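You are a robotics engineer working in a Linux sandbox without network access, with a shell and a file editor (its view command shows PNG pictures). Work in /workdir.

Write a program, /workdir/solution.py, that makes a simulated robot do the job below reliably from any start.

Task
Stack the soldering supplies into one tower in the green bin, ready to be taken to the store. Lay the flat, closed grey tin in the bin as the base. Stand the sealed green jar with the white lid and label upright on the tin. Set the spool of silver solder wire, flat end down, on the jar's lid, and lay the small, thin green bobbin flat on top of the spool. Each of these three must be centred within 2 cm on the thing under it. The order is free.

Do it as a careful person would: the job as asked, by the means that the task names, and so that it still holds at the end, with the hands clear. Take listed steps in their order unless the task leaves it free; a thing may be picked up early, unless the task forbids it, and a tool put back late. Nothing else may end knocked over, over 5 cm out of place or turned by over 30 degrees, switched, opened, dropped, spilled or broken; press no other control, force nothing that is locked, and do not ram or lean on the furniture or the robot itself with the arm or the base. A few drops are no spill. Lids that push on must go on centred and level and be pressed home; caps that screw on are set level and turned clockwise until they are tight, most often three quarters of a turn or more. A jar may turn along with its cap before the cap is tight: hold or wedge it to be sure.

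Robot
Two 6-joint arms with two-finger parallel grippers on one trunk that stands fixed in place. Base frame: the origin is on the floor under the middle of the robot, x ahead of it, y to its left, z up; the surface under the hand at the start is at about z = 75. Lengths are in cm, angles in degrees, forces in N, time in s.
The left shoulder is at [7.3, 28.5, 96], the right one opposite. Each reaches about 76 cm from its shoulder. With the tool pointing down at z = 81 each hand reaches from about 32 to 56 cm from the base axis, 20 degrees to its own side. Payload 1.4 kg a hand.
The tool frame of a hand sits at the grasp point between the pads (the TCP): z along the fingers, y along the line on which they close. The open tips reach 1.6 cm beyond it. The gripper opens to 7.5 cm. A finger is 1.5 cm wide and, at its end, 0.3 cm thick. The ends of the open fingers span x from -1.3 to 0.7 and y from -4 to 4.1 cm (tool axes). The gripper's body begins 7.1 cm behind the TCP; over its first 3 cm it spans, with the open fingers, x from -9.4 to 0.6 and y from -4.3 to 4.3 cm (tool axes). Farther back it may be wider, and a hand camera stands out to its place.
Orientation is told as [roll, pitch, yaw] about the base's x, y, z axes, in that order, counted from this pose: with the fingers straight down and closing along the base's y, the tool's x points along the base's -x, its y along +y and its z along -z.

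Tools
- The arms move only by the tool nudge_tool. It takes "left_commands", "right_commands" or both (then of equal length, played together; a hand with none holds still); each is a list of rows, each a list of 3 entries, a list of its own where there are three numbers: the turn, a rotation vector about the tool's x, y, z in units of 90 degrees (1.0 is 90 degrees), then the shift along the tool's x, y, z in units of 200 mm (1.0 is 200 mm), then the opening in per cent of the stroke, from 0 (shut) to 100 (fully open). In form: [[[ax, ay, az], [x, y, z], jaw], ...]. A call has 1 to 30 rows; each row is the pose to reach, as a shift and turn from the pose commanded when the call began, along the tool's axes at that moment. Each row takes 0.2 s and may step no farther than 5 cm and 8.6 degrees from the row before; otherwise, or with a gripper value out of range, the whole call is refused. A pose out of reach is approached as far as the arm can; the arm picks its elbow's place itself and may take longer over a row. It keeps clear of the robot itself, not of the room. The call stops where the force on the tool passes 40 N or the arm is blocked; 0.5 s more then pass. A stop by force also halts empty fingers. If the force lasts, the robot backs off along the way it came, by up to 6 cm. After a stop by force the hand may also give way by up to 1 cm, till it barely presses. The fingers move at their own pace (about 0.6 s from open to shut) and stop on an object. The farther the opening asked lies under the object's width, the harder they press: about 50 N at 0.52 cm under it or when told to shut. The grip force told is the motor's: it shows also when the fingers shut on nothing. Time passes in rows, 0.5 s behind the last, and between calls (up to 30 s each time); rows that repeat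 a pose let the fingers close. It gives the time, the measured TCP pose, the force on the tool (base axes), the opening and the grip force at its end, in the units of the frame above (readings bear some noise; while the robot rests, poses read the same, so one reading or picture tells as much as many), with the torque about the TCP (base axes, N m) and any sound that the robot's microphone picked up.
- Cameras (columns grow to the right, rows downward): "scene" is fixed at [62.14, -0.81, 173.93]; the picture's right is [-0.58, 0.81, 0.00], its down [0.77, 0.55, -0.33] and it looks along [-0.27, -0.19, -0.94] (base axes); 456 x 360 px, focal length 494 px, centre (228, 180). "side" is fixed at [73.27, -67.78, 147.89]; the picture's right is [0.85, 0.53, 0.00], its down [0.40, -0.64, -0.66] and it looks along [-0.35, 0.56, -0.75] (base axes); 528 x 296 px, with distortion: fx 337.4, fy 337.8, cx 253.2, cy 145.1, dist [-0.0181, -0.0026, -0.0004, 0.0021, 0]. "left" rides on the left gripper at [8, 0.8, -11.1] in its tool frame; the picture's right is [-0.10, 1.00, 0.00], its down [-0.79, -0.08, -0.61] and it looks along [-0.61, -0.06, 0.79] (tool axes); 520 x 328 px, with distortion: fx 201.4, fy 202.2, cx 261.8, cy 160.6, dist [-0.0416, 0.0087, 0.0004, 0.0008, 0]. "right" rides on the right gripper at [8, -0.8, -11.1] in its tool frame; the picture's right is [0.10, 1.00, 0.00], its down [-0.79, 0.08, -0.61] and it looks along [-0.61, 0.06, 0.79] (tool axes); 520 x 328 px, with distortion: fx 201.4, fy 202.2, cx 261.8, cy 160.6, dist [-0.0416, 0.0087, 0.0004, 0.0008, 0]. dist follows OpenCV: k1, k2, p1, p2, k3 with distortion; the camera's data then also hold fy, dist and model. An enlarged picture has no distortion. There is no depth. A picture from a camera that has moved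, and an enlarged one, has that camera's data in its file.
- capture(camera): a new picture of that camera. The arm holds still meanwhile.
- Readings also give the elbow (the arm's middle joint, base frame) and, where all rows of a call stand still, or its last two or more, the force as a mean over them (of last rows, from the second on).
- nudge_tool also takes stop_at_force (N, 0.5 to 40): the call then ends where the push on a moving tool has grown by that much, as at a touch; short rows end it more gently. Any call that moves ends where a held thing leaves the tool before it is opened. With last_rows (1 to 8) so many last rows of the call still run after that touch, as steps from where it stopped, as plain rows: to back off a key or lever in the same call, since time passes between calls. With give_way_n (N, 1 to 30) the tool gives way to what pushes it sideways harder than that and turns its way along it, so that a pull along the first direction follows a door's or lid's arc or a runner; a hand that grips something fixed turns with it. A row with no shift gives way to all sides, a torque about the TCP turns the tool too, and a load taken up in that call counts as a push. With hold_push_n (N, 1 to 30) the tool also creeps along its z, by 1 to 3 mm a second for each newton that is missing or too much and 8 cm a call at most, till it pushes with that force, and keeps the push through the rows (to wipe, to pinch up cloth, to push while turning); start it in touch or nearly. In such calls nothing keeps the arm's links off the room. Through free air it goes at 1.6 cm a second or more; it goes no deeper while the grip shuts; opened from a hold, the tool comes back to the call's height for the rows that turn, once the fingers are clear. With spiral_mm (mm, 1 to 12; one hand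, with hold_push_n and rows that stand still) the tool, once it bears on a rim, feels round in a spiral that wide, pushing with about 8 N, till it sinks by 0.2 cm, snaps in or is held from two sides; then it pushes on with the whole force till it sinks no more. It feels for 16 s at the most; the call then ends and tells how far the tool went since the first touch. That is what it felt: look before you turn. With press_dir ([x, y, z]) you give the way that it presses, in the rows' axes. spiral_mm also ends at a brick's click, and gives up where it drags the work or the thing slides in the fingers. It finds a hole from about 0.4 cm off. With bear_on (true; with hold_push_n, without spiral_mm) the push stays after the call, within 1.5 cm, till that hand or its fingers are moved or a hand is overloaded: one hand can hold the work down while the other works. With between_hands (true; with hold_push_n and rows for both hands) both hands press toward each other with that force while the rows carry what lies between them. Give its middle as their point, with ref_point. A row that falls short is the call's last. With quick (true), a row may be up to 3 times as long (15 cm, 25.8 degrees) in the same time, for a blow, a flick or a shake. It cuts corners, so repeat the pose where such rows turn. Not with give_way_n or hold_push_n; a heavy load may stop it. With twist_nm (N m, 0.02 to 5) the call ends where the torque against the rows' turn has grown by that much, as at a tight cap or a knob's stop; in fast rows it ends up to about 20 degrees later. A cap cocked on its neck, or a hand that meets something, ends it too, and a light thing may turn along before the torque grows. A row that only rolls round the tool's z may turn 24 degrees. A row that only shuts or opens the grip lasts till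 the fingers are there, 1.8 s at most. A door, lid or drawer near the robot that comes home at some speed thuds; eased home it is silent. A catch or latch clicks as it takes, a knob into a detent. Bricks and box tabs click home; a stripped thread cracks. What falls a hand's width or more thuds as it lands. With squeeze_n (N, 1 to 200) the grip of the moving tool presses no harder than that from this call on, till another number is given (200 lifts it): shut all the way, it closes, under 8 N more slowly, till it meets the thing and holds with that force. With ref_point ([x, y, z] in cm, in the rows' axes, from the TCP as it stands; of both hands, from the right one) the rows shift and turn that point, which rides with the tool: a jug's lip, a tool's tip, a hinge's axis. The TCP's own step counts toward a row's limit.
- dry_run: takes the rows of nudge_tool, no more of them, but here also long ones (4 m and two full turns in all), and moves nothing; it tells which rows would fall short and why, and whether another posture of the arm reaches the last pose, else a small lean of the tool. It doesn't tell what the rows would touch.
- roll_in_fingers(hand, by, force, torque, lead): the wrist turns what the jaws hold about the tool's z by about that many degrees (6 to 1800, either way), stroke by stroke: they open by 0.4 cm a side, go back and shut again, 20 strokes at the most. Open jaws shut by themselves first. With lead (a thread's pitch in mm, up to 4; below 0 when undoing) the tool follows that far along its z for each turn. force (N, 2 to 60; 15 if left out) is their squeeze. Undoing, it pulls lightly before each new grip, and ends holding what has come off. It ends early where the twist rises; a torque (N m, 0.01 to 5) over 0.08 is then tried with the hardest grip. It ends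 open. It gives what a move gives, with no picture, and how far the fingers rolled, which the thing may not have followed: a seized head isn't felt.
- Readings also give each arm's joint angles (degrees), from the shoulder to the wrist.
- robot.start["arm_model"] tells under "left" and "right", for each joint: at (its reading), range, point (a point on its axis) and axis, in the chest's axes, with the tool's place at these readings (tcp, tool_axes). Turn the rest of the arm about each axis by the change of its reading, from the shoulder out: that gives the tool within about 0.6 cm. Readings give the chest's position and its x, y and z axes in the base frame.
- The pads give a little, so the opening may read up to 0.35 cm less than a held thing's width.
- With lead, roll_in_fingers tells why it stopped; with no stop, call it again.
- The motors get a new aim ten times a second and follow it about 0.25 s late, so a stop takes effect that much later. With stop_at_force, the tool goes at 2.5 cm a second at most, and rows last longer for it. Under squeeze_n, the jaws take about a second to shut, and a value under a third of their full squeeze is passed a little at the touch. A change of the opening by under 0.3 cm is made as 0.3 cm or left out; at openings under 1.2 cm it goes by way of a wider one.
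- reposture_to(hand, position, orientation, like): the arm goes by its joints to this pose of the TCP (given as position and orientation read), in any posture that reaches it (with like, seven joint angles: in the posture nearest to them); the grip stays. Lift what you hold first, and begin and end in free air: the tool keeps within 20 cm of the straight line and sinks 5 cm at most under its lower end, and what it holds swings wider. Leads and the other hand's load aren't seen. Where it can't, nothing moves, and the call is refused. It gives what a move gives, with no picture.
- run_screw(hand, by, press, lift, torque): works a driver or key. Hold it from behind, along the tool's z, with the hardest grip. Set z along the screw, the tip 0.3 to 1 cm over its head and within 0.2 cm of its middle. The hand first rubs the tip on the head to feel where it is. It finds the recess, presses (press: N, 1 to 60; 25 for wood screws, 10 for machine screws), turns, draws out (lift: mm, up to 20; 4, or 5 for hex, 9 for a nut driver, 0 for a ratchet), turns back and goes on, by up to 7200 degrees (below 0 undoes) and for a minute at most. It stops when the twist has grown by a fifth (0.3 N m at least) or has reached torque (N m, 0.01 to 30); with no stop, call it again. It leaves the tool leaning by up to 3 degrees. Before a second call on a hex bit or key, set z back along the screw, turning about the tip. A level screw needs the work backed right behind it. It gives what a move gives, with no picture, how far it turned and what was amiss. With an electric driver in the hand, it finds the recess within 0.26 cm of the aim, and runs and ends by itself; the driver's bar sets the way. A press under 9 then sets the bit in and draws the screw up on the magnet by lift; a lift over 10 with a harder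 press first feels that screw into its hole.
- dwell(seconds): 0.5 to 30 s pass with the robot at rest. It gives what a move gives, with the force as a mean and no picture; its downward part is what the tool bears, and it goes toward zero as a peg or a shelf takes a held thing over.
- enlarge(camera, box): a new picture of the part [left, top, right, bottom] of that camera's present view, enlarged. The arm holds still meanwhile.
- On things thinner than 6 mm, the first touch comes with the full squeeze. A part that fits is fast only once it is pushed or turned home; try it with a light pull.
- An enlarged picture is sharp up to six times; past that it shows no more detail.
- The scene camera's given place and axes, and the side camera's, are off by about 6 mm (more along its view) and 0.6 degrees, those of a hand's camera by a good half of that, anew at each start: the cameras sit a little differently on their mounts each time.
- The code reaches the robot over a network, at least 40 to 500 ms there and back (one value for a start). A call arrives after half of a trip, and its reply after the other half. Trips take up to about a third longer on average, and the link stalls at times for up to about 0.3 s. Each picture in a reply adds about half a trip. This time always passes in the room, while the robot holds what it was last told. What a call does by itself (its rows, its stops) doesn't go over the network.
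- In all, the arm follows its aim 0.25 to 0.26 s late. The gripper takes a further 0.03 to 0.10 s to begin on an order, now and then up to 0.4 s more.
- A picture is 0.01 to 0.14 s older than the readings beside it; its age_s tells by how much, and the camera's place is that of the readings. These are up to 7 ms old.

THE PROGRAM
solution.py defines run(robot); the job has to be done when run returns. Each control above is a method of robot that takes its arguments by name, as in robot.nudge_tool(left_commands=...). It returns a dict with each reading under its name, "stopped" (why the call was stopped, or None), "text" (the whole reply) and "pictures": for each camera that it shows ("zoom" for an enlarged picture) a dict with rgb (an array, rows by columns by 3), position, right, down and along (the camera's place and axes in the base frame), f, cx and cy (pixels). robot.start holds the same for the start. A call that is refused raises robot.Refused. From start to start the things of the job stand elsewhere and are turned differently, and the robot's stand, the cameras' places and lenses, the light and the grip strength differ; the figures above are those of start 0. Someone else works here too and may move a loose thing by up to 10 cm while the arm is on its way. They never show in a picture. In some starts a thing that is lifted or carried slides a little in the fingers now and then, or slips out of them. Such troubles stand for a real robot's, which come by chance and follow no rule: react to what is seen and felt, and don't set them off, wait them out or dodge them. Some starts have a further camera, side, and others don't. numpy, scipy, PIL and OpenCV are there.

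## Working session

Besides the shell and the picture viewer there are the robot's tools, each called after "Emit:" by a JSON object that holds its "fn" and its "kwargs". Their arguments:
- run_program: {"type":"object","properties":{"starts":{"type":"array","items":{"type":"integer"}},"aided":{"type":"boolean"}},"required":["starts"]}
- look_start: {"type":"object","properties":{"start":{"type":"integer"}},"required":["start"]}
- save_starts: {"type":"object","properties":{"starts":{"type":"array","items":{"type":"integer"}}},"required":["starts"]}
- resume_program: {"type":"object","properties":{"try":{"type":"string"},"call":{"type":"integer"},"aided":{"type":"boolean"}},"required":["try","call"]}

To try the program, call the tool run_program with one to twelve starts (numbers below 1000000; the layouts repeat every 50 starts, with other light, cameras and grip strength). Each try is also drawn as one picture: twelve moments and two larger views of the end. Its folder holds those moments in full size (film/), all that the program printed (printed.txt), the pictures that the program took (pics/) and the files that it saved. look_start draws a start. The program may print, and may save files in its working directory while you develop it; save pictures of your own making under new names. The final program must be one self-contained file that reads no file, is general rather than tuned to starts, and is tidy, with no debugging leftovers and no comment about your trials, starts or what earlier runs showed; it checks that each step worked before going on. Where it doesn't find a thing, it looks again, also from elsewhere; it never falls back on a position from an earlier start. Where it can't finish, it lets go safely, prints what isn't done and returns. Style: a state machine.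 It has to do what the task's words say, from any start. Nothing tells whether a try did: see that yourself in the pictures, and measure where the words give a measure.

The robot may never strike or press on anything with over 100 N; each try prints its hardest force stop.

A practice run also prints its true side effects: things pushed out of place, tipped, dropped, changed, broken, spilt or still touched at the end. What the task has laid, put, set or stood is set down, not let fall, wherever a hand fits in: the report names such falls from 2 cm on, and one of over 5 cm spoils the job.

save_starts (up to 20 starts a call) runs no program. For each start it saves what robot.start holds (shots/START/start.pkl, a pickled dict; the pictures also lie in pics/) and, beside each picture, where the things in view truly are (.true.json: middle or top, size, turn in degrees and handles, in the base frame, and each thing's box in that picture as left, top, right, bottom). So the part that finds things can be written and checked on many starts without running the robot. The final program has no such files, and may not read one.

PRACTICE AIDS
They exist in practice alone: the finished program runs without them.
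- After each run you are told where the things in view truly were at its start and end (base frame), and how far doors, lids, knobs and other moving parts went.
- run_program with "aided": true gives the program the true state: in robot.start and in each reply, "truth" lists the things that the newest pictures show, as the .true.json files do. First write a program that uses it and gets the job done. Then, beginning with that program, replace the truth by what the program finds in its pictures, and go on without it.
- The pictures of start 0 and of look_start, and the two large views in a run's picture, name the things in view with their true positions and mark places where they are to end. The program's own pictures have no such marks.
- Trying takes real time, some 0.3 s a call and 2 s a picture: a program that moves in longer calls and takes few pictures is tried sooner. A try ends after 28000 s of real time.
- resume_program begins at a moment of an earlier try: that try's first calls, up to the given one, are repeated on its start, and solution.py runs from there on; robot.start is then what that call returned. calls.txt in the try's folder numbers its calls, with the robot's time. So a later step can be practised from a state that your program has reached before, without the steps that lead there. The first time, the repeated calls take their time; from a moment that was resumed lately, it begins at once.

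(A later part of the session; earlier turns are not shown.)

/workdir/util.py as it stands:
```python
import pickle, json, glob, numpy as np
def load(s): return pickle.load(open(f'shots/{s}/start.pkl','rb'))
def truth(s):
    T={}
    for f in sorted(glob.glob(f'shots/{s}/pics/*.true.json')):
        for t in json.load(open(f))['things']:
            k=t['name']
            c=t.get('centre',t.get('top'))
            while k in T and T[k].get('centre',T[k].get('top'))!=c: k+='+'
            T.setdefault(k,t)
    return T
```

View /workdir/pics/m_scene_0.png

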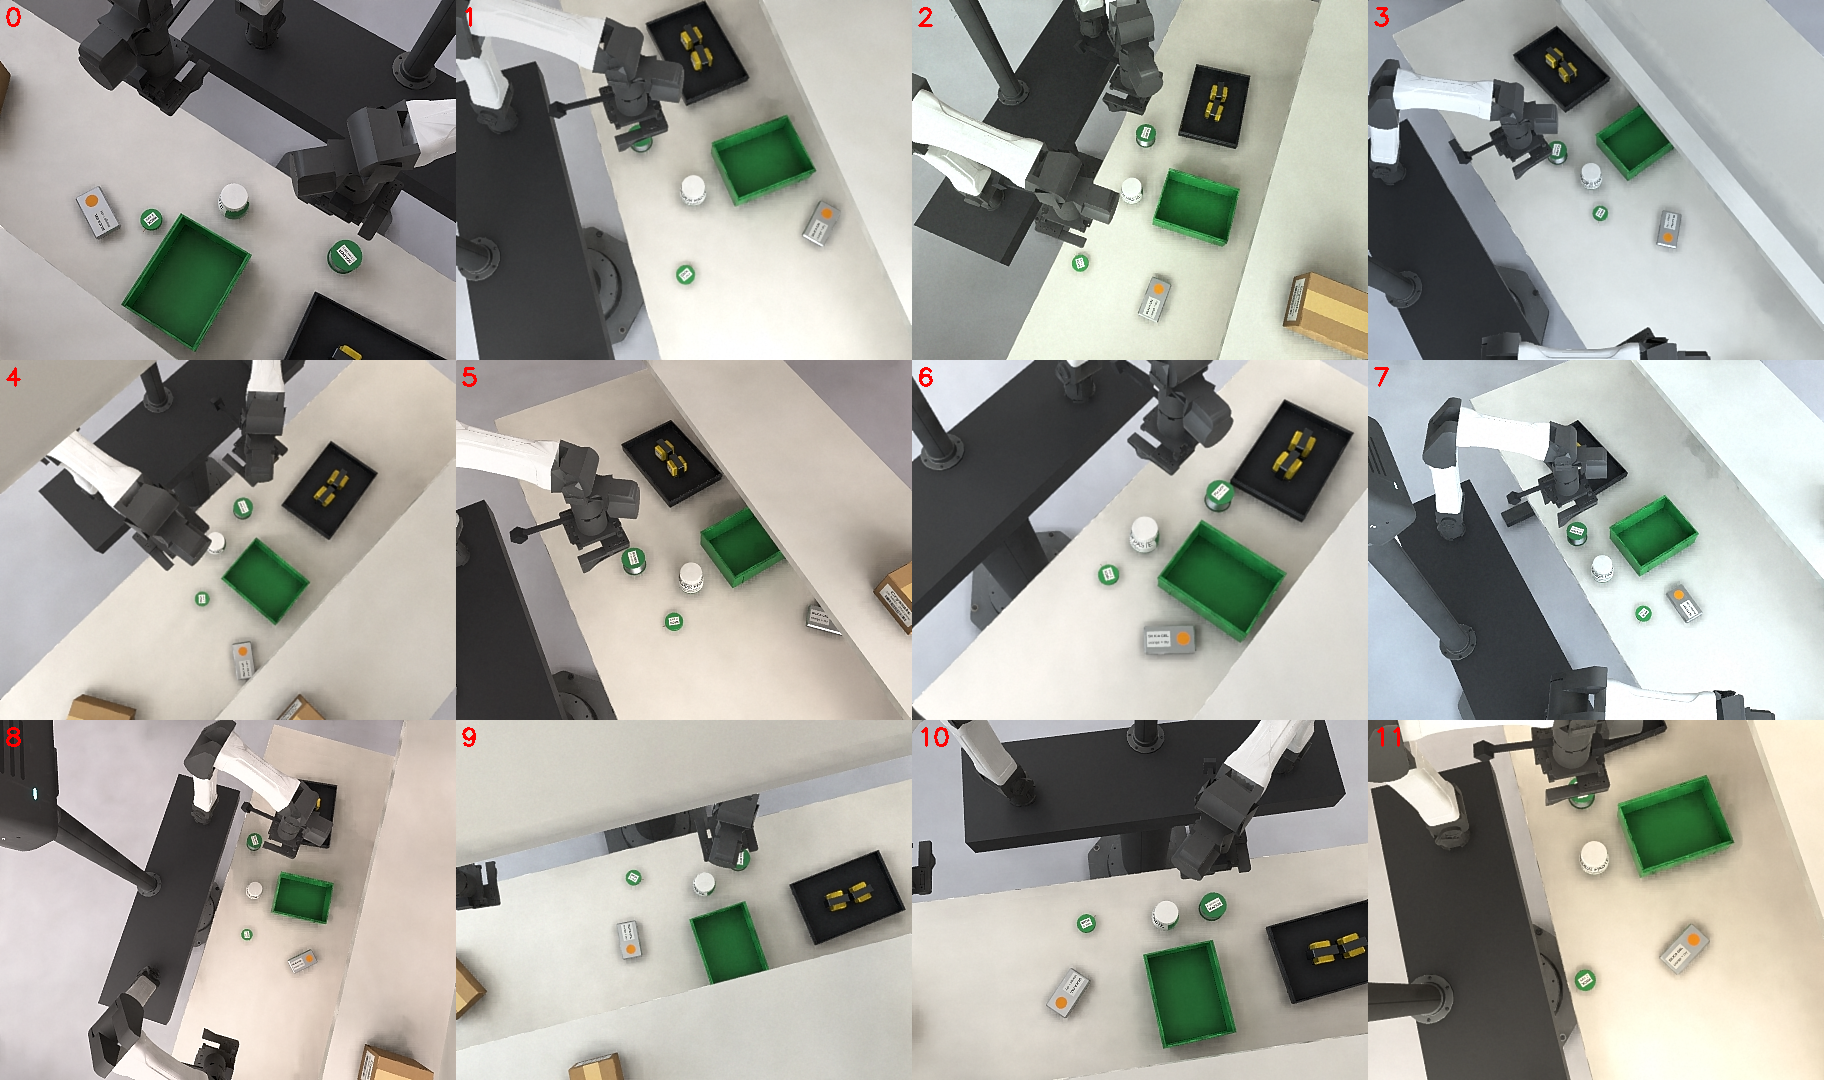

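View /workdir/pics/m_side_0.png

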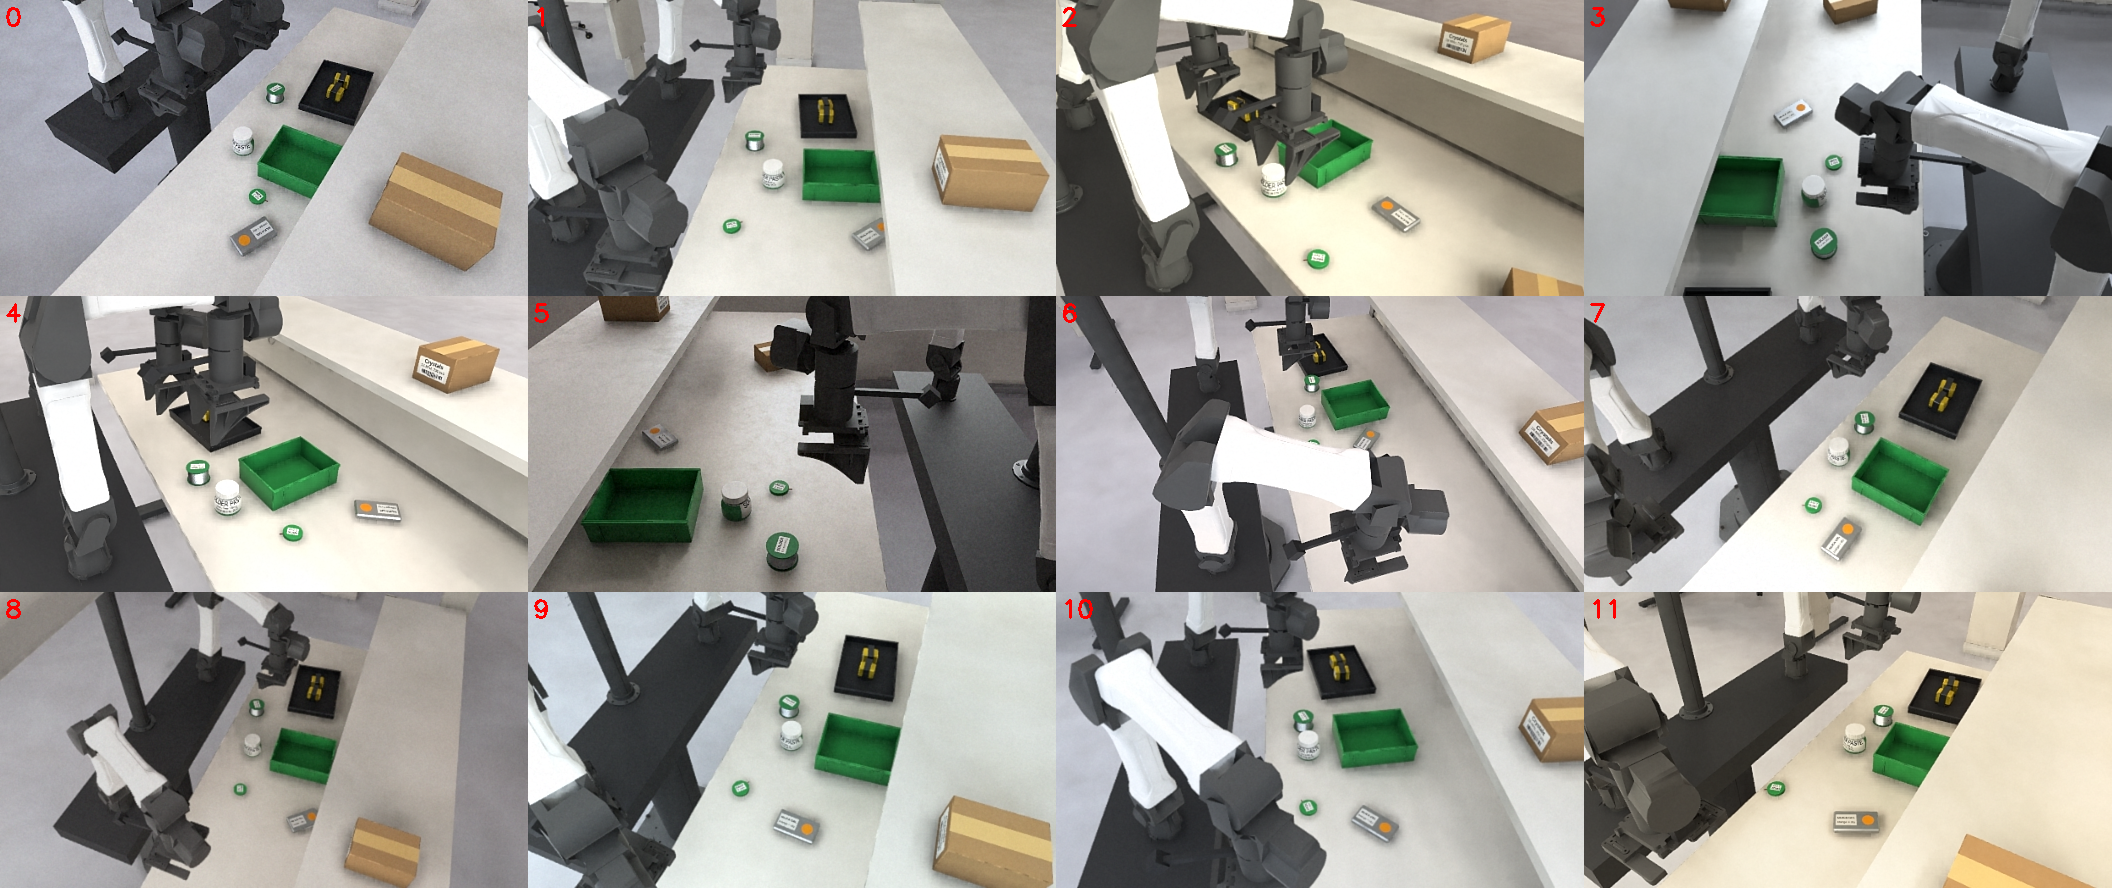

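View /workdir/pics/m_scene_12.png

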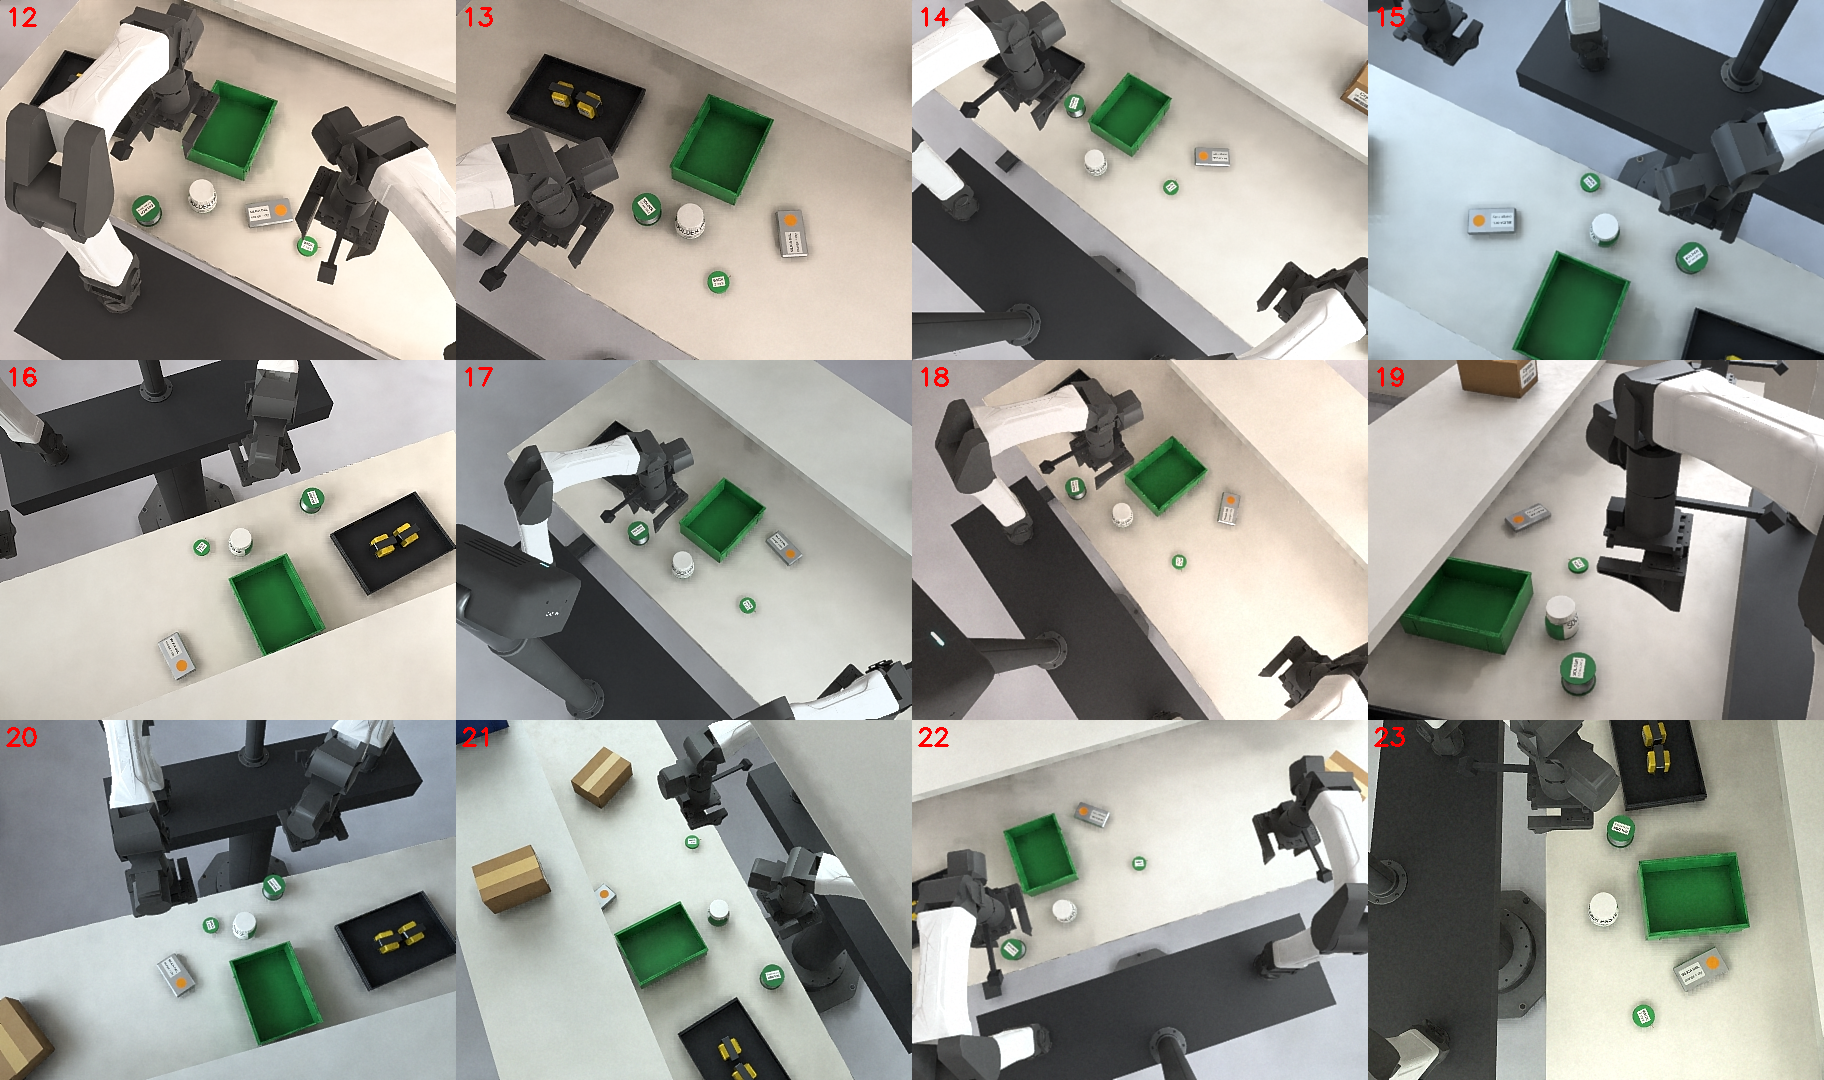

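View /workdir/pics/m_scene_24.png

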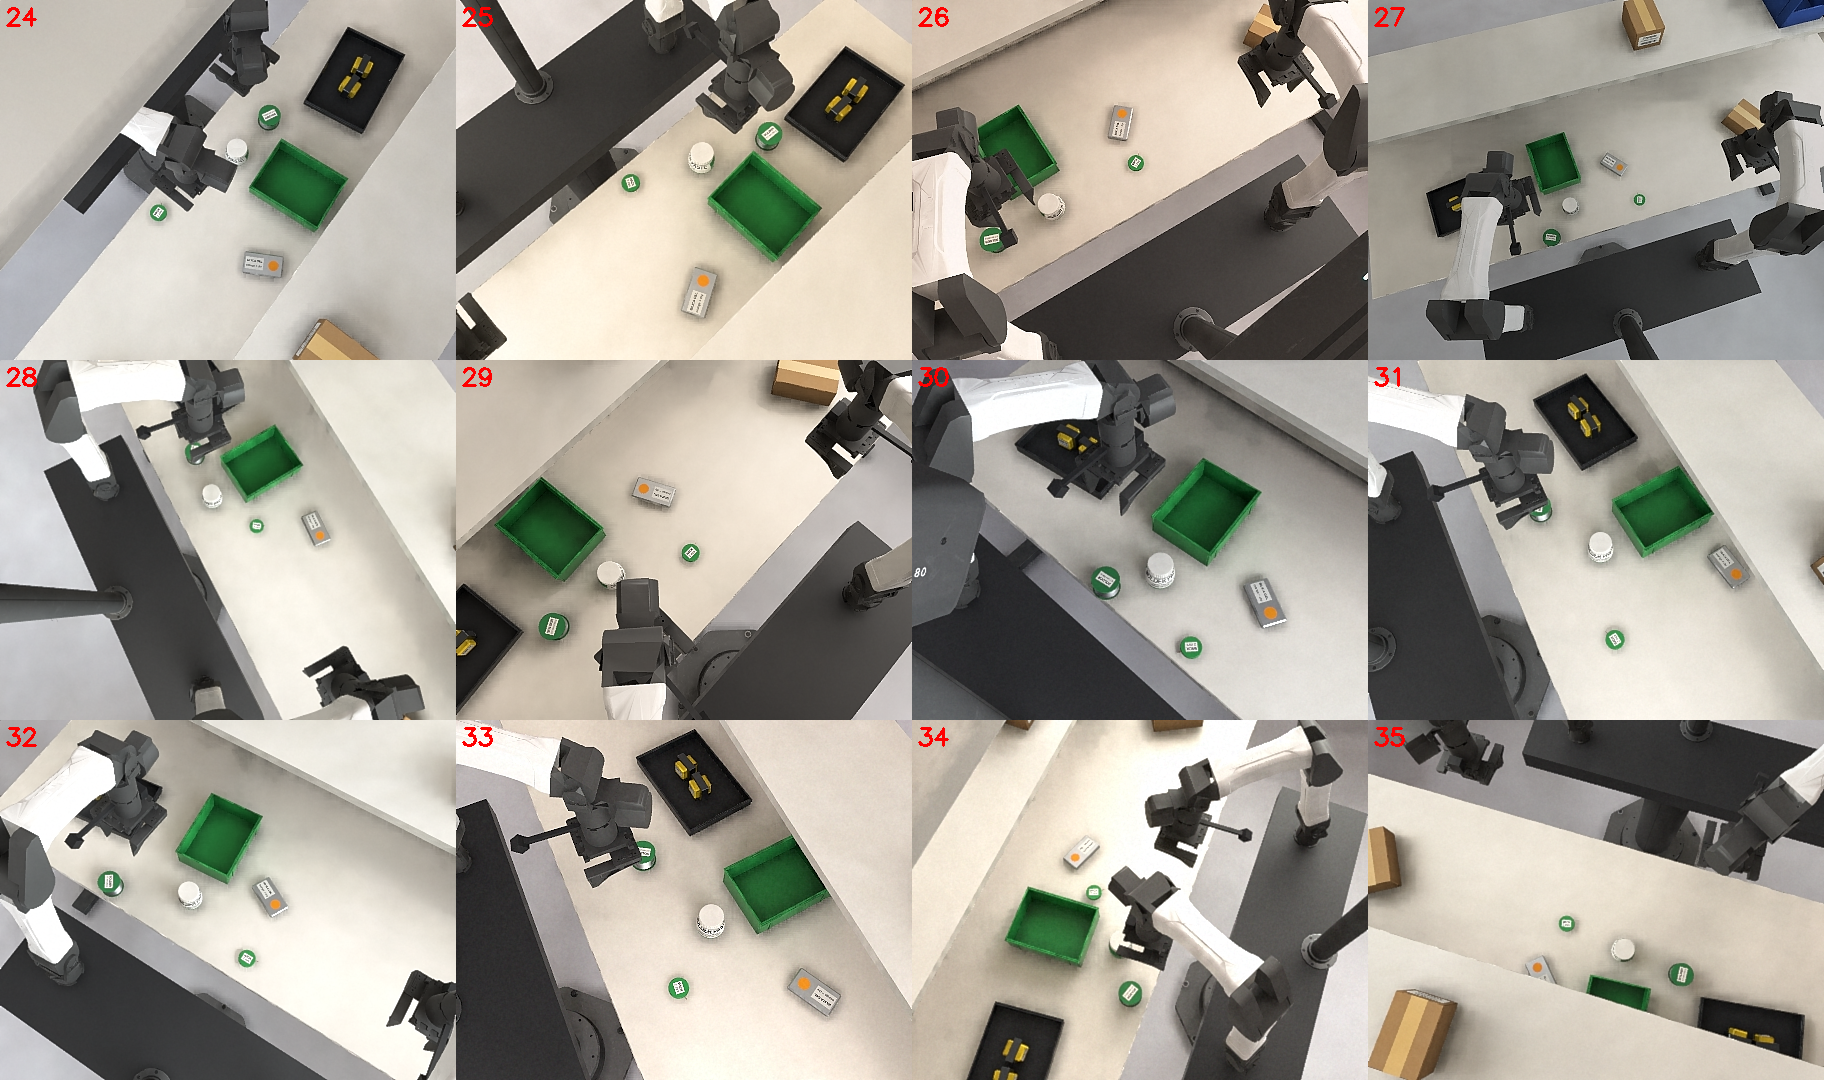

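View /workdir/pics/m_scene_36.png

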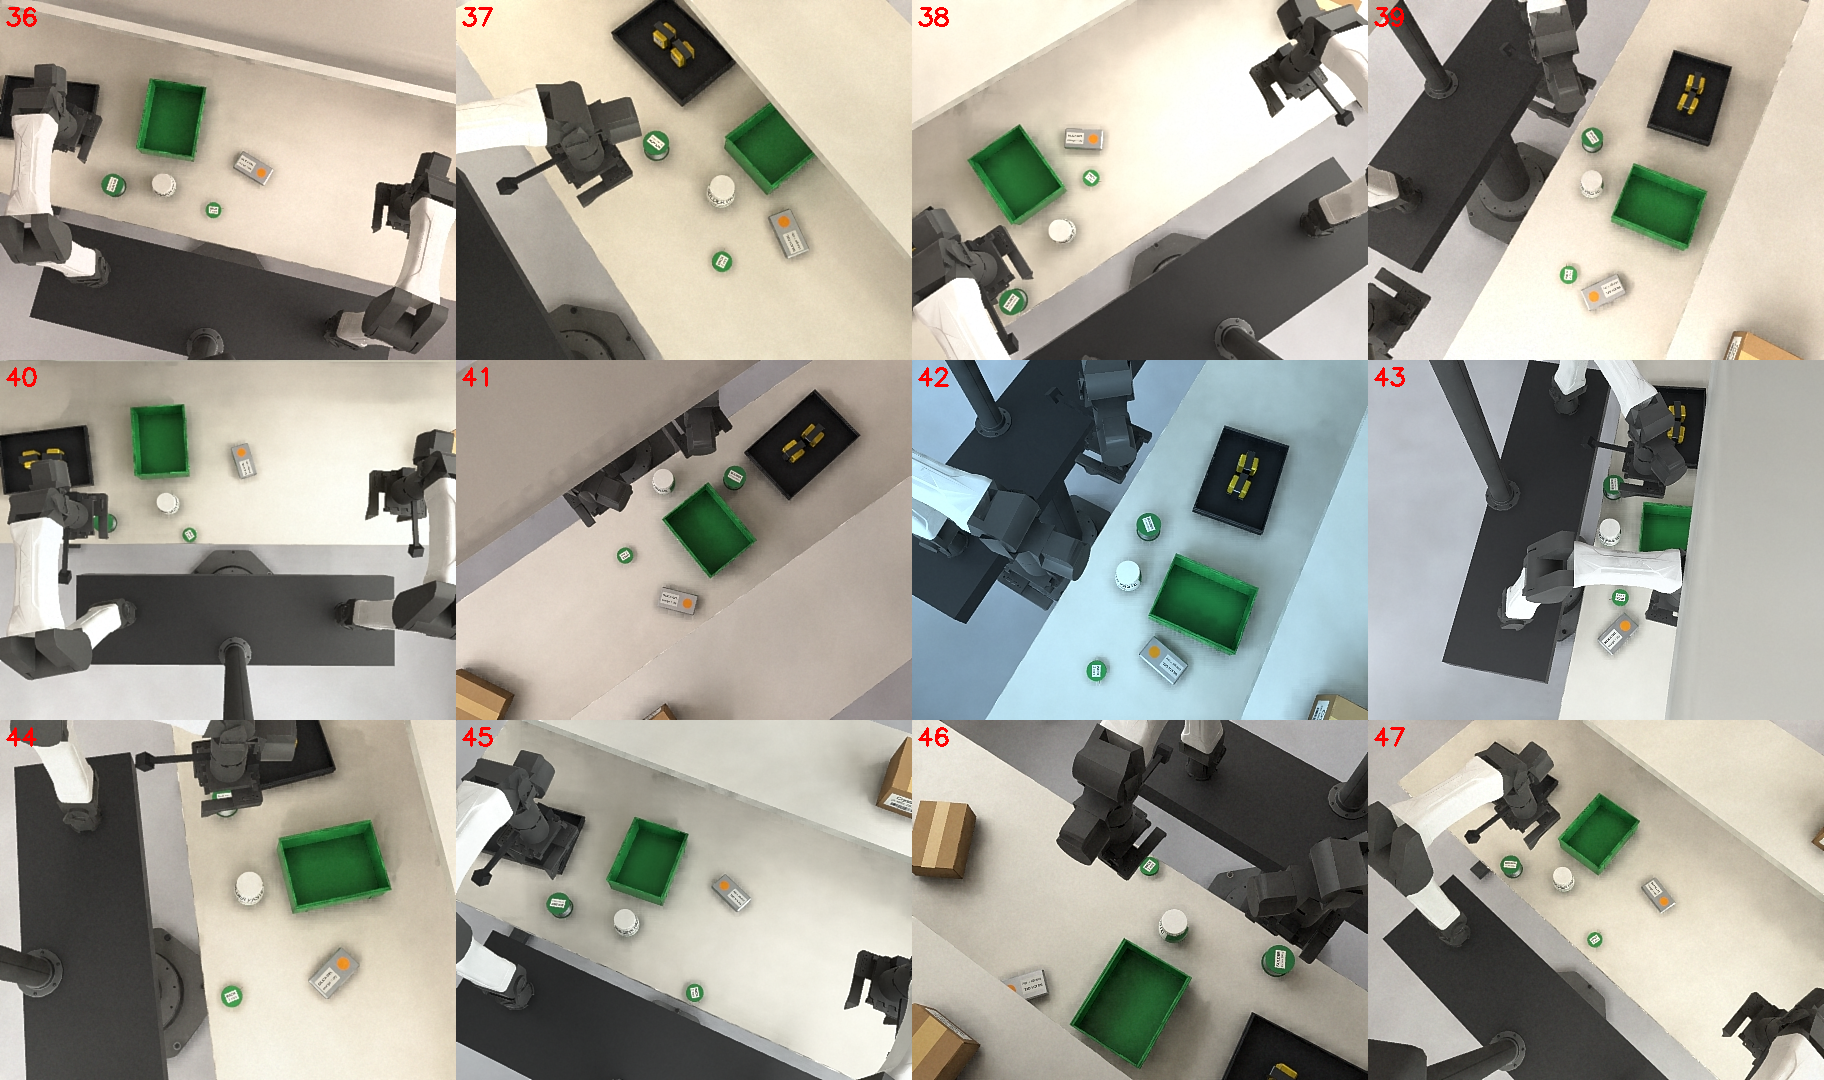

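```bash
cd /workdir; cat > kin0.py <<'E'
import numpy as np
from scipy.spatial.transform import Rotation as Rot
from util import *
np.set_printoptions(precision=3,suppress=True,linewidth=160)
def fk(m,q):
    R=np.eye(3);t=np.zeros(3);pts=[];axs=[]
    for i in range(7):
        p=np.array(m['point'][i]);a=np.array(m['axis'][i])
        pts.append(R@p+t);axs.append(R@a)
        if not a.any(): continue
        r=Rot.from_rotvec(a/np.linalg.norm(a)*np.radians(q[i]-m['at'][i])).as_matrix()
        t=R@(p-r@p)+t;R=R@r
    return R@np.array(m['tcp'])+t,R@np.array(m['tool_axes']).T,np.array(pts),np.array(axs)
if __name__=='__main__':
  for s in (0,7,35):
    for h in ('left','right'):
        m=load(s)['arm_model'][h]
        p,R,pts,axs=fk(m,[0,0,0,90,0,90,0])
        print(s,h,p,R.ravel())
        if s==0: print(np.hstack([pts,axs]))
E
python3 kin0.py
cat > solution.py <<'E'
import numpy as np, time, pickle
def proj(p,X):
    d=np.array(X)-p['position']; z=d@p['along']
    return p['cx']+p['f']*(d@p['right'])/z, p['cy']+p['f']*(d@p['down'])/z, z
def run(robot):
    st=robot.start
    print(st.keys()); print(st['truth'])
    T={t['name']:t for t in st['truth']} if isinstance(st['truth'],list) else {t['name']:t for t in st['truth']['things']}
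    for cam in ('left','scene'):
        for n in ('desiccant tin','cold paste jar','solder spool','solder wick bobbin','green pass bin'):
            c=cam if not (cam=='left' and n in('desiccant tin','solder wick bobbin')) else 'right'
            if cam=='left' and n=='green pass bin': c='side'
            p=st['pictures'][c]
            u,v,z=proj(p,T[n]['centre']); r=p['f']*(max(T[n]['size'])*0.6+3)/z
            t=time.time()
            try:
                z=robot.enlarge(camera=c,box=[int(u-r),int(v-r),int(u+r),int(v+r)])
                print(n,[int(u-r),int(v-r),int(u+r),int(v+r)],time.time()-t,z.keys(),z['text'],{k:(v if k!='rgb' else v.shape) for k,v in z['pictures']['zoom'].items()})
            except robot.Refused as e: print('refused',e)
    r=robot.dry_run(right_commands=[[[0,0,0],[0,0,0],100]]); print(r)
    r=robot.dry_run(right_commands=[[[0,0,0],[-0.5,0,0],100],[[0,0,0],[-1.5,0,0],100]]); print(r)
    t=time.time()
    r=robot.nudge_tool(right_commands=[[[0,0,0],[-0.1*i,0,0.1*i],100] for i in range(1,6)]); print(time.time()-t,r['text'],r.keys(),r['pictures'].keys())
    t=time.time();r=robot.dwell(seconds=1); print(time.time()-t,r['text'])
    t=time.time();r=robot.capture(camera='right'); print(time.time()-t,r['text'],r.keys())
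E
```

```text
0 left [56.528 30.011 28.002] [ 0. -0.  1. -0.  1.  0. -1.  0.  0.]
[[ 6.    30.    -4.09   0.     0.    -1.   ]
 [ 7.998 30.001  0.    -0.     1.     0.   ]
 [ 7.998 30.001  0.     0.     0.     0.   ]
 [ 7.999 30.    26.4   -0.     1.    -0.   ]
 [32.496 29.995 32.402 -0.     1.    -0.   ]
 [39.897 29.999 36.354 -0.    -0.     1.   ]
 [43.426 30.006 32.407 -1.    -0.    -0.   ]]
0 right [ 56.525 -30.002  27.991] [ 0.  0.  1. -0.  1. -0. -1. -0.  0.]
[[  6.    -30.     -4.09    0.      0.      1.   ]
 [  8.005 -30.001  -0.     -0.      1.      0.   ]
 [  8.005 -30.001  -0.      0.      0.      0.   ]
 [  8.001 -29.998  26.402  -0.      1.     -0.   ]
 [ 32.503 -29.995  32.397  -0.      1.     -0.   ]
 [ 39.898 -30.     36.34    0.      0.     -1.   ]
 [ 43.433 -29.998  32.396   1.     -0.      0.   ]]
7 left [56.537 30.002 28.006] [-0. -0.  1.  0.  1.  0. -1.  0. -0.]
7 right [ 56.522 -29.997  28.004] [ 0. -0.  1.  0.  1.  0. -1.  0.  0.]
35 left [56.523 30.004 27.998] [-0. -0.  1.  0.  1.  0. -1.  0.  0.]
35 right [ 56.527 -29.995  28.007] [ 0.  0.  1. -0.  1. -0. -1. -0.  0.]
```

Emit:
{"fn": "run_program", "kwargs": {"starts": [0], "aided": true}}

```text
start 0: the program ran to its end; ended at 6 s after 15 calls; force stops 0; side effects: none; picture: runs/004_start0/film.png
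truly, at the start (base frame, cm): desiccant tin middle [54.1, -37.1, 75.7], turned -114.0 degrees; green pass bin 901 top [55.0, -13.5, 75.4], turned -86.0 degrees; cold paste jar middle [37.0, -15.5, 78.0], turned -30.0 degrees; solder spool middle [33.8, 8.4, 77.0], turned -107.0 degrees; solder wick bobbin middle [49.1, -27.4, 75.4], turned -14.0 degrees; lid middle [37.0, -15.5, 80.6], turned -30.0 degrees; small transformer middle [50.3, 18.1, 77.7], turned -88.0 degrees; black antistatic tray middle [50.0, 21.5, 76.2], turned -83.0 degrees; green pass bin middle [55.0, -13.5, 78.0], turned -86.0 degrees; small transformer middle [49.8, 25.0, 77.7], turned -79.0 degrees
truly, at the end (base frame, cm): desiccant tin middle [54.1, -37.1, 75.7], turned -114.0 degrees; green pass bin 901 top [55.0, -13.5, 75.4], turned -86.0 degrees; cold paste jar middle [37.0, -15.5, 78.0], turned -30.0 degrees; solder spool middle [33.8, 8.4, 77.0], turned -107.0 degrees; solder wick bobbin middle [49.1, -27.4, 75.4], turned -14.0 degrees; lid middle [37.0, -15.5, 80.6], turned -30.0 degrees; green pass bin middle [55.0, -13.5, 78.0], turned -86.0 degrees; small transformer middle [50.3, 18.1, 77.7], turned -88.0 degrees; black antistatic tray middle [50.0, 21.5, 76.2], turned -83.0 degrees; small transformer middle [49.8, 25.0, 77.7], turned -79.0 degrees; crystals box middle [81.0, -35.0, 108.5], turned -90.0 degrees
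 80.0]}, {'name': 'black antistatic tray', 'centre': [50.0, 21.5, 76.2], 'size': [26.8, 18.0, 2.5], 'yaw': -83.0, 'tilt': 0, 'foot_top_z': [75.0, 77.5]}, {'name': 'green pass bin', 'centre': [55.0, -13.5, 78.0], 'size': [15.8, 20.0, 6.0], 'yaw': -86.0, 'tilt': 0, 'foot_top_z': [75.0, 81.0]}, {'name': 'small transformer', 'centre': [49.8, 25.0, 77.7], 'size': [5.6, 4.6, 4.6], 'yaw': -79.0, 'tilt': 0, 'foot_top_z': [75.4, 80.0]}], 'pictures': {}}
3.4869375228881836 t: 4.1
left_position: [27.36, 0.83, 96.77]
left_orientation: [-0.2, -0.5, -0.2]
left_wrist_force: [0.7, 0.2, 0.8]
left_moment: [-0.01, -0.03, 0.02]
left_width: 7.49
left_finger_force: 0.0
left_joint angles: [48.7, 25.9, 0.0, 75.4, 78.3, 90.3, 48.5]
left_elbow: [14.9, 19.82, 119.81]
right_position: [39.92, -31.76, 92.1]
right_orientation: [0.4, -0.2, 0.6]
right_wrist_force: [-7.6, -0.2, -1.6]
right_moment: [-0.03, 0.06, 0.04]
right_width: 7.49
right_finger_force: 0.0
right_joint angles: [-2.8, 25.4, 0.0, 86.8, 67.6, 89.6, -3.4]
right_elbow: [19.31, -30.59, 119.79]
right joints allow a turn about the tool's z of: [120.0, -120.0]
chest position: [-0.01, 0.01, 96.0]
chest axes: [[1.0, 0.0, 0.0], [0.0, 1.0, 0.0], [0.0, 0.0, 1.0]] dict_keys(['stopped', 'text', 't', 'left_position', 'left_orientation', 'left_wrist_force', 'left_moment', 'left_width', 'left_finger_force', 'left_joint angles', 'left_elbow', 'right_position', 'right_orientation', 'right_wrist_force', 'right_moment', 'right_width', 'right_finger_force', 'right_joint angles', 'right_elbow', "right joints allow a turn about the tool's z of", 'chest position', 'chest axes', 'truth', 'pictures']) dict_keys([])
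3.0453879833221436 t: 5.8
left_position: [27.36, 0.83, 96.77]
left_orientation: [-0.2, -0.5, -0.2]
left_wrist_force: [-0.2, -0.4, -0.5]
left_mean force: [0.01, 0.01, 0.01]
left_moment: [0.01, 0.02, 0.01]
left_width: 7.49
left_finger_force: 0.0
left_joint angles: [48.7, 25.9, 0.0, 75.4, 78.3, 90.3, 48.5]
left_elbow: [14.9, 19.82, 119.81]
right_position: [39.92, -31.75, 92.1]
right_orientation: [0.4, -0.2, 0.6]
right_wrist_force: [-5.3, -0.4, -0.8]
right_mean force: [-4.75, -0.29, -1.02]
right_moment: [0.03, 0.03, 0.04]
right_width: 7.49
right_finger_force: 0.1
right_joint angles: [-2.7, 25.4, 0.0, 86.8, 67.6, 89.6, -3.4]
right_elbow: [19.31, -30.59, 119.79]
chest position: [-0.01, 0.01, 96.0]
chest axes: [[1.0, 0.0, 0.0], [0.0, 1.0, 0.0], [0.0, 0.0, 1.0]]
1.2519316673278809 taken dict_keys(['stopped', 'text', 'taken', 'truth', 'pictures'])
```

```bash
cd /workdir; ls runs/004_start0 runs/004_start0/pics; cat runs/004_start0/calls.txt | cut -c1-150; sed -n 3,14p runs/004_start0/printed.txt | sed "s/'truth'.*//" | cut -c1-700; sed -n 3,4p runs/004_start0/printed.txt | cut -c1-900
python3 -c "
import cv2,glob,numpy as np
fs=sorted(glob.glob('runs/004_start0/pics/*zoom*.png')); ims=[cv2.imread(f) for f in fs]; print([i.shape for i in ims])
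ims=[cv2.resize(i,(380,380)) for i in ims]
cv2.imwrite('pics/a.png',np.vstack([np.hstack(ims[:5]),np.hstack(ims[5:10])]))"
```

```text
runs/004_start0:
calls.txt
film
film.png
pics
printed.txt
solution.py

runs/004_start0/pics:
000_left.json
000_left.png
000_right.json
000_right.png
000_scene.json
000_scene.png
000_side.json
000_side.png
001_zoom.json
001_zoom.png
002_zoom.json
002_zoom.png
003_zoom.json
003_zoom.png
004_zoom.json
004_zoom.png
005_zoom.json
005_zoom.png
006_zoom.json
006_zoom.png
007_zoom.json
007_zoom.png
008_zoom.json
008_zoom.png
009_zoom.json
009_zoom.png
010_zoom.json
010_zoom.png
016_right.json
016_right.png
1 0.1 s enlarge
2 0.3 s enlarge
3 0.5 s enlarge
4 0.7 s enlarge
5 0.9 s enlarge
6 1.1 s enlarge
7 1.3 s enlarge
8 1.5 s enlarge
9 1.7 s enlarge
10 2.1 s enlarge
11 2.4 s dry_run
12 2.5 s dry_run
13 4.1 s nudge_tool
14 5.8 s dwell
15 5.9 s capture
desiccant tin [191, 131, 265, 205] 0.8509683609008789 dict_keys(['stopped', 'text', '4.41 times; it has an f, cx and cy of its own', 
cold paste jar [136, 104, 212, 181] 0.8744664192199707 dict_keys(['stopped', 'text', '4.19 times; it has an f, cx and cy of its own', 
solder spool [271, 71, 351, 150] 0.8150806427001953 dict_keys(['stopped', 'text', '4.09 times; it has an f, cx and cy of its own', 
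solder wick bobbin [246, 130, 295, 178] 0.9328353404998779 dict_keys(['stopped', 'text', '6.84 times; it has an f, cx and cy of its own', 
green pass bin [247, 105, 360, 218] 1.0491409301757812 dict_keys(['stopped', 'text', '2.62 times; it has an f, cx and cy of its own', 
desiccant tin [63, 168, 151, 255] 0.7741591930389404 dict_keys(['stopped', 'text', '4.14 times; it has an f, cx and cy of its own', 
cold paste jar [208, 169, 274, 236] 0.8071558475494385 dict_keys(['stopped', 'text', '5.37 times; it has an f, cx and cy of its own', 
solder spool [317, 226, 382, 292] 0.7159903049468994 dict_keys(['stopped', 'text', '5.46 times; it has an f, cx and cy of its own', 
solder wick bobbin [132, 192, 187, 247] 0.8587002754211426 dict_keys(['stopped', 'text', '6.55 times; it has an f, cx and cy of its own', 
green pass bin [117, 203, 274, 360] 1.4305872917175293 dict_keys(['stopped', 'text', '2.29 times; it has an f, cx and cy of its own', 
{'stopped': None, 'text': 'every row is in reach', 'every row is in reach': '', 
{'stopped': None, 'text': 'right hand would fall short: row 1, 2 (row 1: joint 4 at its end (1 is at the shoulder); short by 2.6 cm and 0.0 degrees; no clear posture reaches the last pose from here)', 'right hand would fall short': 'row 1, 2 (row 1: joint 4 at its end (1 is at the shoulder); short by 2.6 cm and 0.0 degrees; no clear posture reaches the last pose from here)', 
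desiccant tin [191, 131, 265, 205] 0.8509683609008789 dict_keys(['stopped', 'text', '4.41 times; it has an f, cx and cy of its own', 'truth', 'pictures']) 4.41 times; it has an f, cx and cy of its own {'position': array([ 21.86, -32.72, 113.02]), 'right': array([-0.1067,  0.9942,  0.0072]), 'down': array([0.7837, 0.0797, 0.616 ]), 'along': array([ 0.6119,  0.0714, -0.7877]), 'f': 888.2, 'cx': 410.2, 'cy': 130.8, 'age_s': 0.039, 'rgb': (327, 520, 3)}
cold paste jar [136, 104, 212, 181] 0.8744664192199707 dict_keys(['stopped', 'text', '4.19 times; it has an f, cx and cy of its own', 'truth', 'pictures']) 4.19 times; it has an f, cx and cy of its own {'position': array([ 19.13,   1.75, 107.71]), 'right': array([ 0.1001,  0.995 , -0.0014]), 'down': array([ 0.7813, -0.0777,  0.6193]), 'along': array([ 0.6161, -0.063 , -0.7852]), 'f': 843.7, 'cx': 633.5, 'cy': 240.9, 'age_s': 0.053, 'rgb': (327, 520, 3)}
[(327, 520, 3), (327, 520, 3), (327, 520, 3), (327, 520, 3), (296, 528, 3), (360, 456, 3), (360, 456, 3), (360, 456, 3), (360, 456, 3), (360, 456, 3)]
```

View /workdir/pics/a.png

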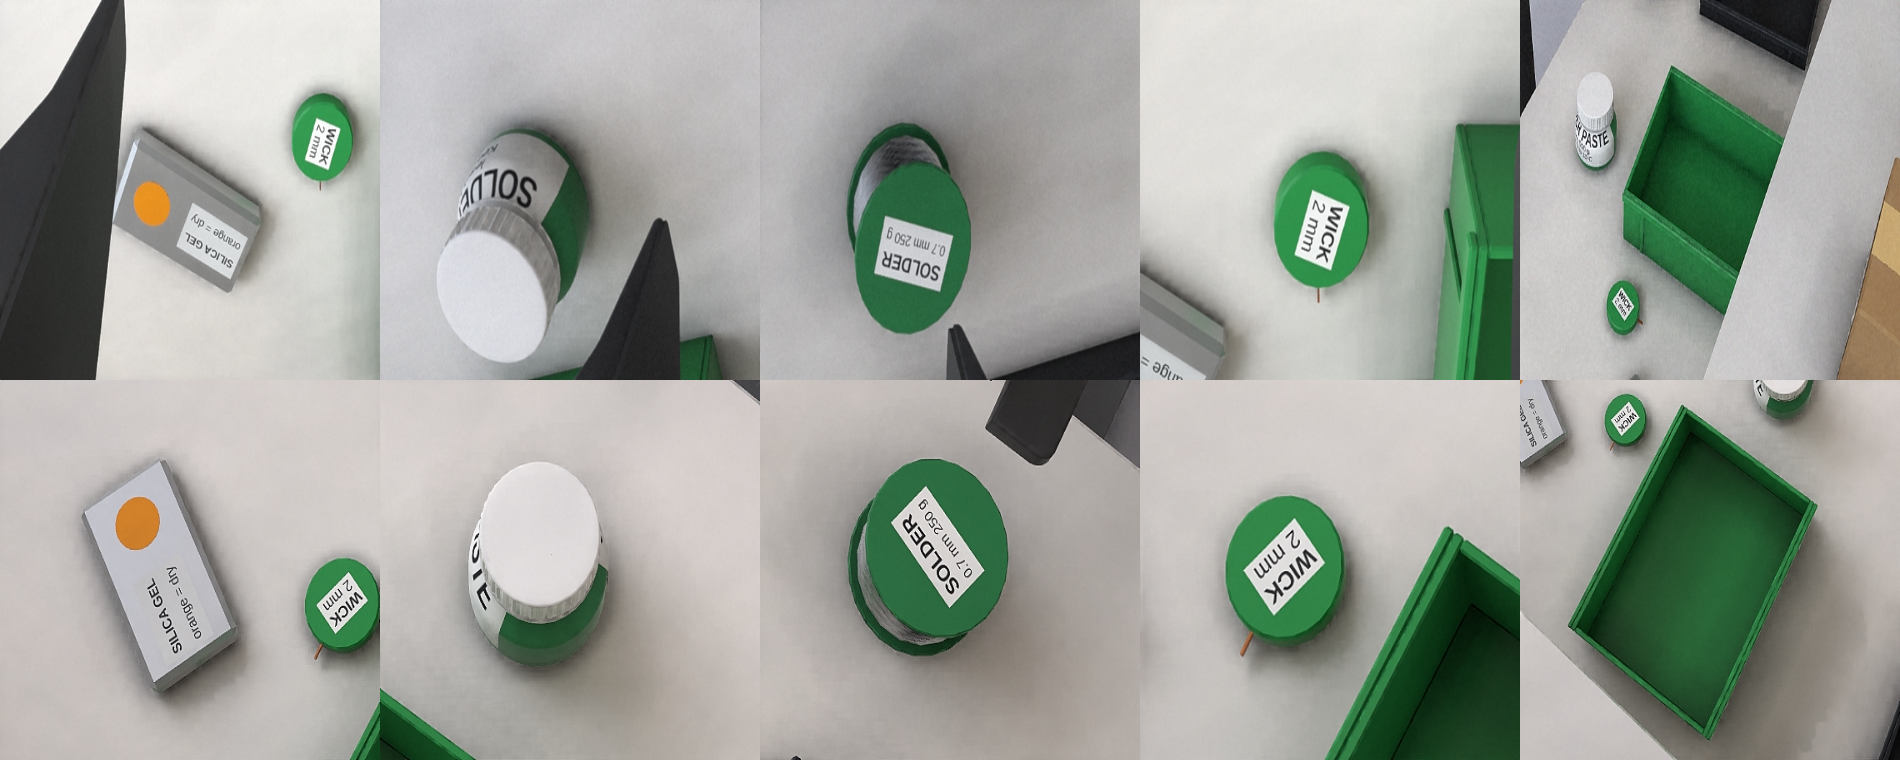

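```bash
cd /workdir; cat >> util.py <<'E'
import cv2
def proj(p,X):
    d=np.asarray(X,float)-p['position']; z=d@p['along']
    x=(d@p['right'])/z; y=(d@p['down'])/z
    if 'dist' in p:
        k1,k2,p1,p2,k3=p['dist']; r=x*x+y*y; g=1+k1*r+k2*r*r+k3*r**3
        x,y=x*g+2*p1*x*y+p2*(r+2*x*x), y*g+p1*(r+2*y*y)+2*p2*x*y
    return np.stack([np.where(z>0,p['cx']+p['f']*x,-1e4),p['cy']+p.get('fy',p['f'])*y],-1)
def ortho(p,z,x0=0,x1=110,y0=-80,y1=80,s=3):
    xs=np.arange(x1,x0,-1/s);ys=np.arange(y1,y0,-1/s)
    X,Y=np.meshgrid(xs,ys,indexing='ij')
    uv=proj(p,np.stack([X,Y,X*0+z],-1)).astype(np.float32)
    return cv2.remap(p['rgb'],uv[...,0]-.5,uv[...,1]-.5,cv2.INTER_LINEAR)[:,:,::-1].copy()
def tile(ims,n):
    h,w=ims[0].shape[:2]
    ims=[cv2.resize(i,(w,h)) for i in ims]
    while len(ims)%n: ims.append(np.zeros_like(ims[0]))
    return np.vstack([np.hstack(ims[i:i+n]) for i in range(0,len(ims),n)])
E
python3 -c "
from util import *
ims=[]
for s in (0,2,3,5,8,12,13,19,35,37,43,45):
  st=load(s)
  for c in ('scene','side'):
    im=ortho(st['pictures'][c],105,30,100,-60,60,2.5)
    for x in range(50,95,10):
        r=int((100-x)*2.5); cv2.line(im,(0,r),(300,r),(0,0,255),1); cv2.putText(im,str(x),(0,r),0,0.35,(255,0,0))
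    cv2.putText(im,str(s),(5,165),0,0.7,(0,0,255),2); ims.append(im)
cv2.imwrite('pics/a.png',tile(ims,6))
ims=[]
for s in (3,5,13,19,35,37,43,12):
  st=load(s)
  for c in ('side','right'):
    im=st['pictures'][c]['rgb'][:,:,::-1].copy();cv2.putText(im,str(s),(5,25),0,0.7,(0,0,255),2); ims.append(cv2.resize(im,(460,280)))
cv2.imwrite('pics/b.png',tile(ims,4))
"
```

```text
(no output)
```

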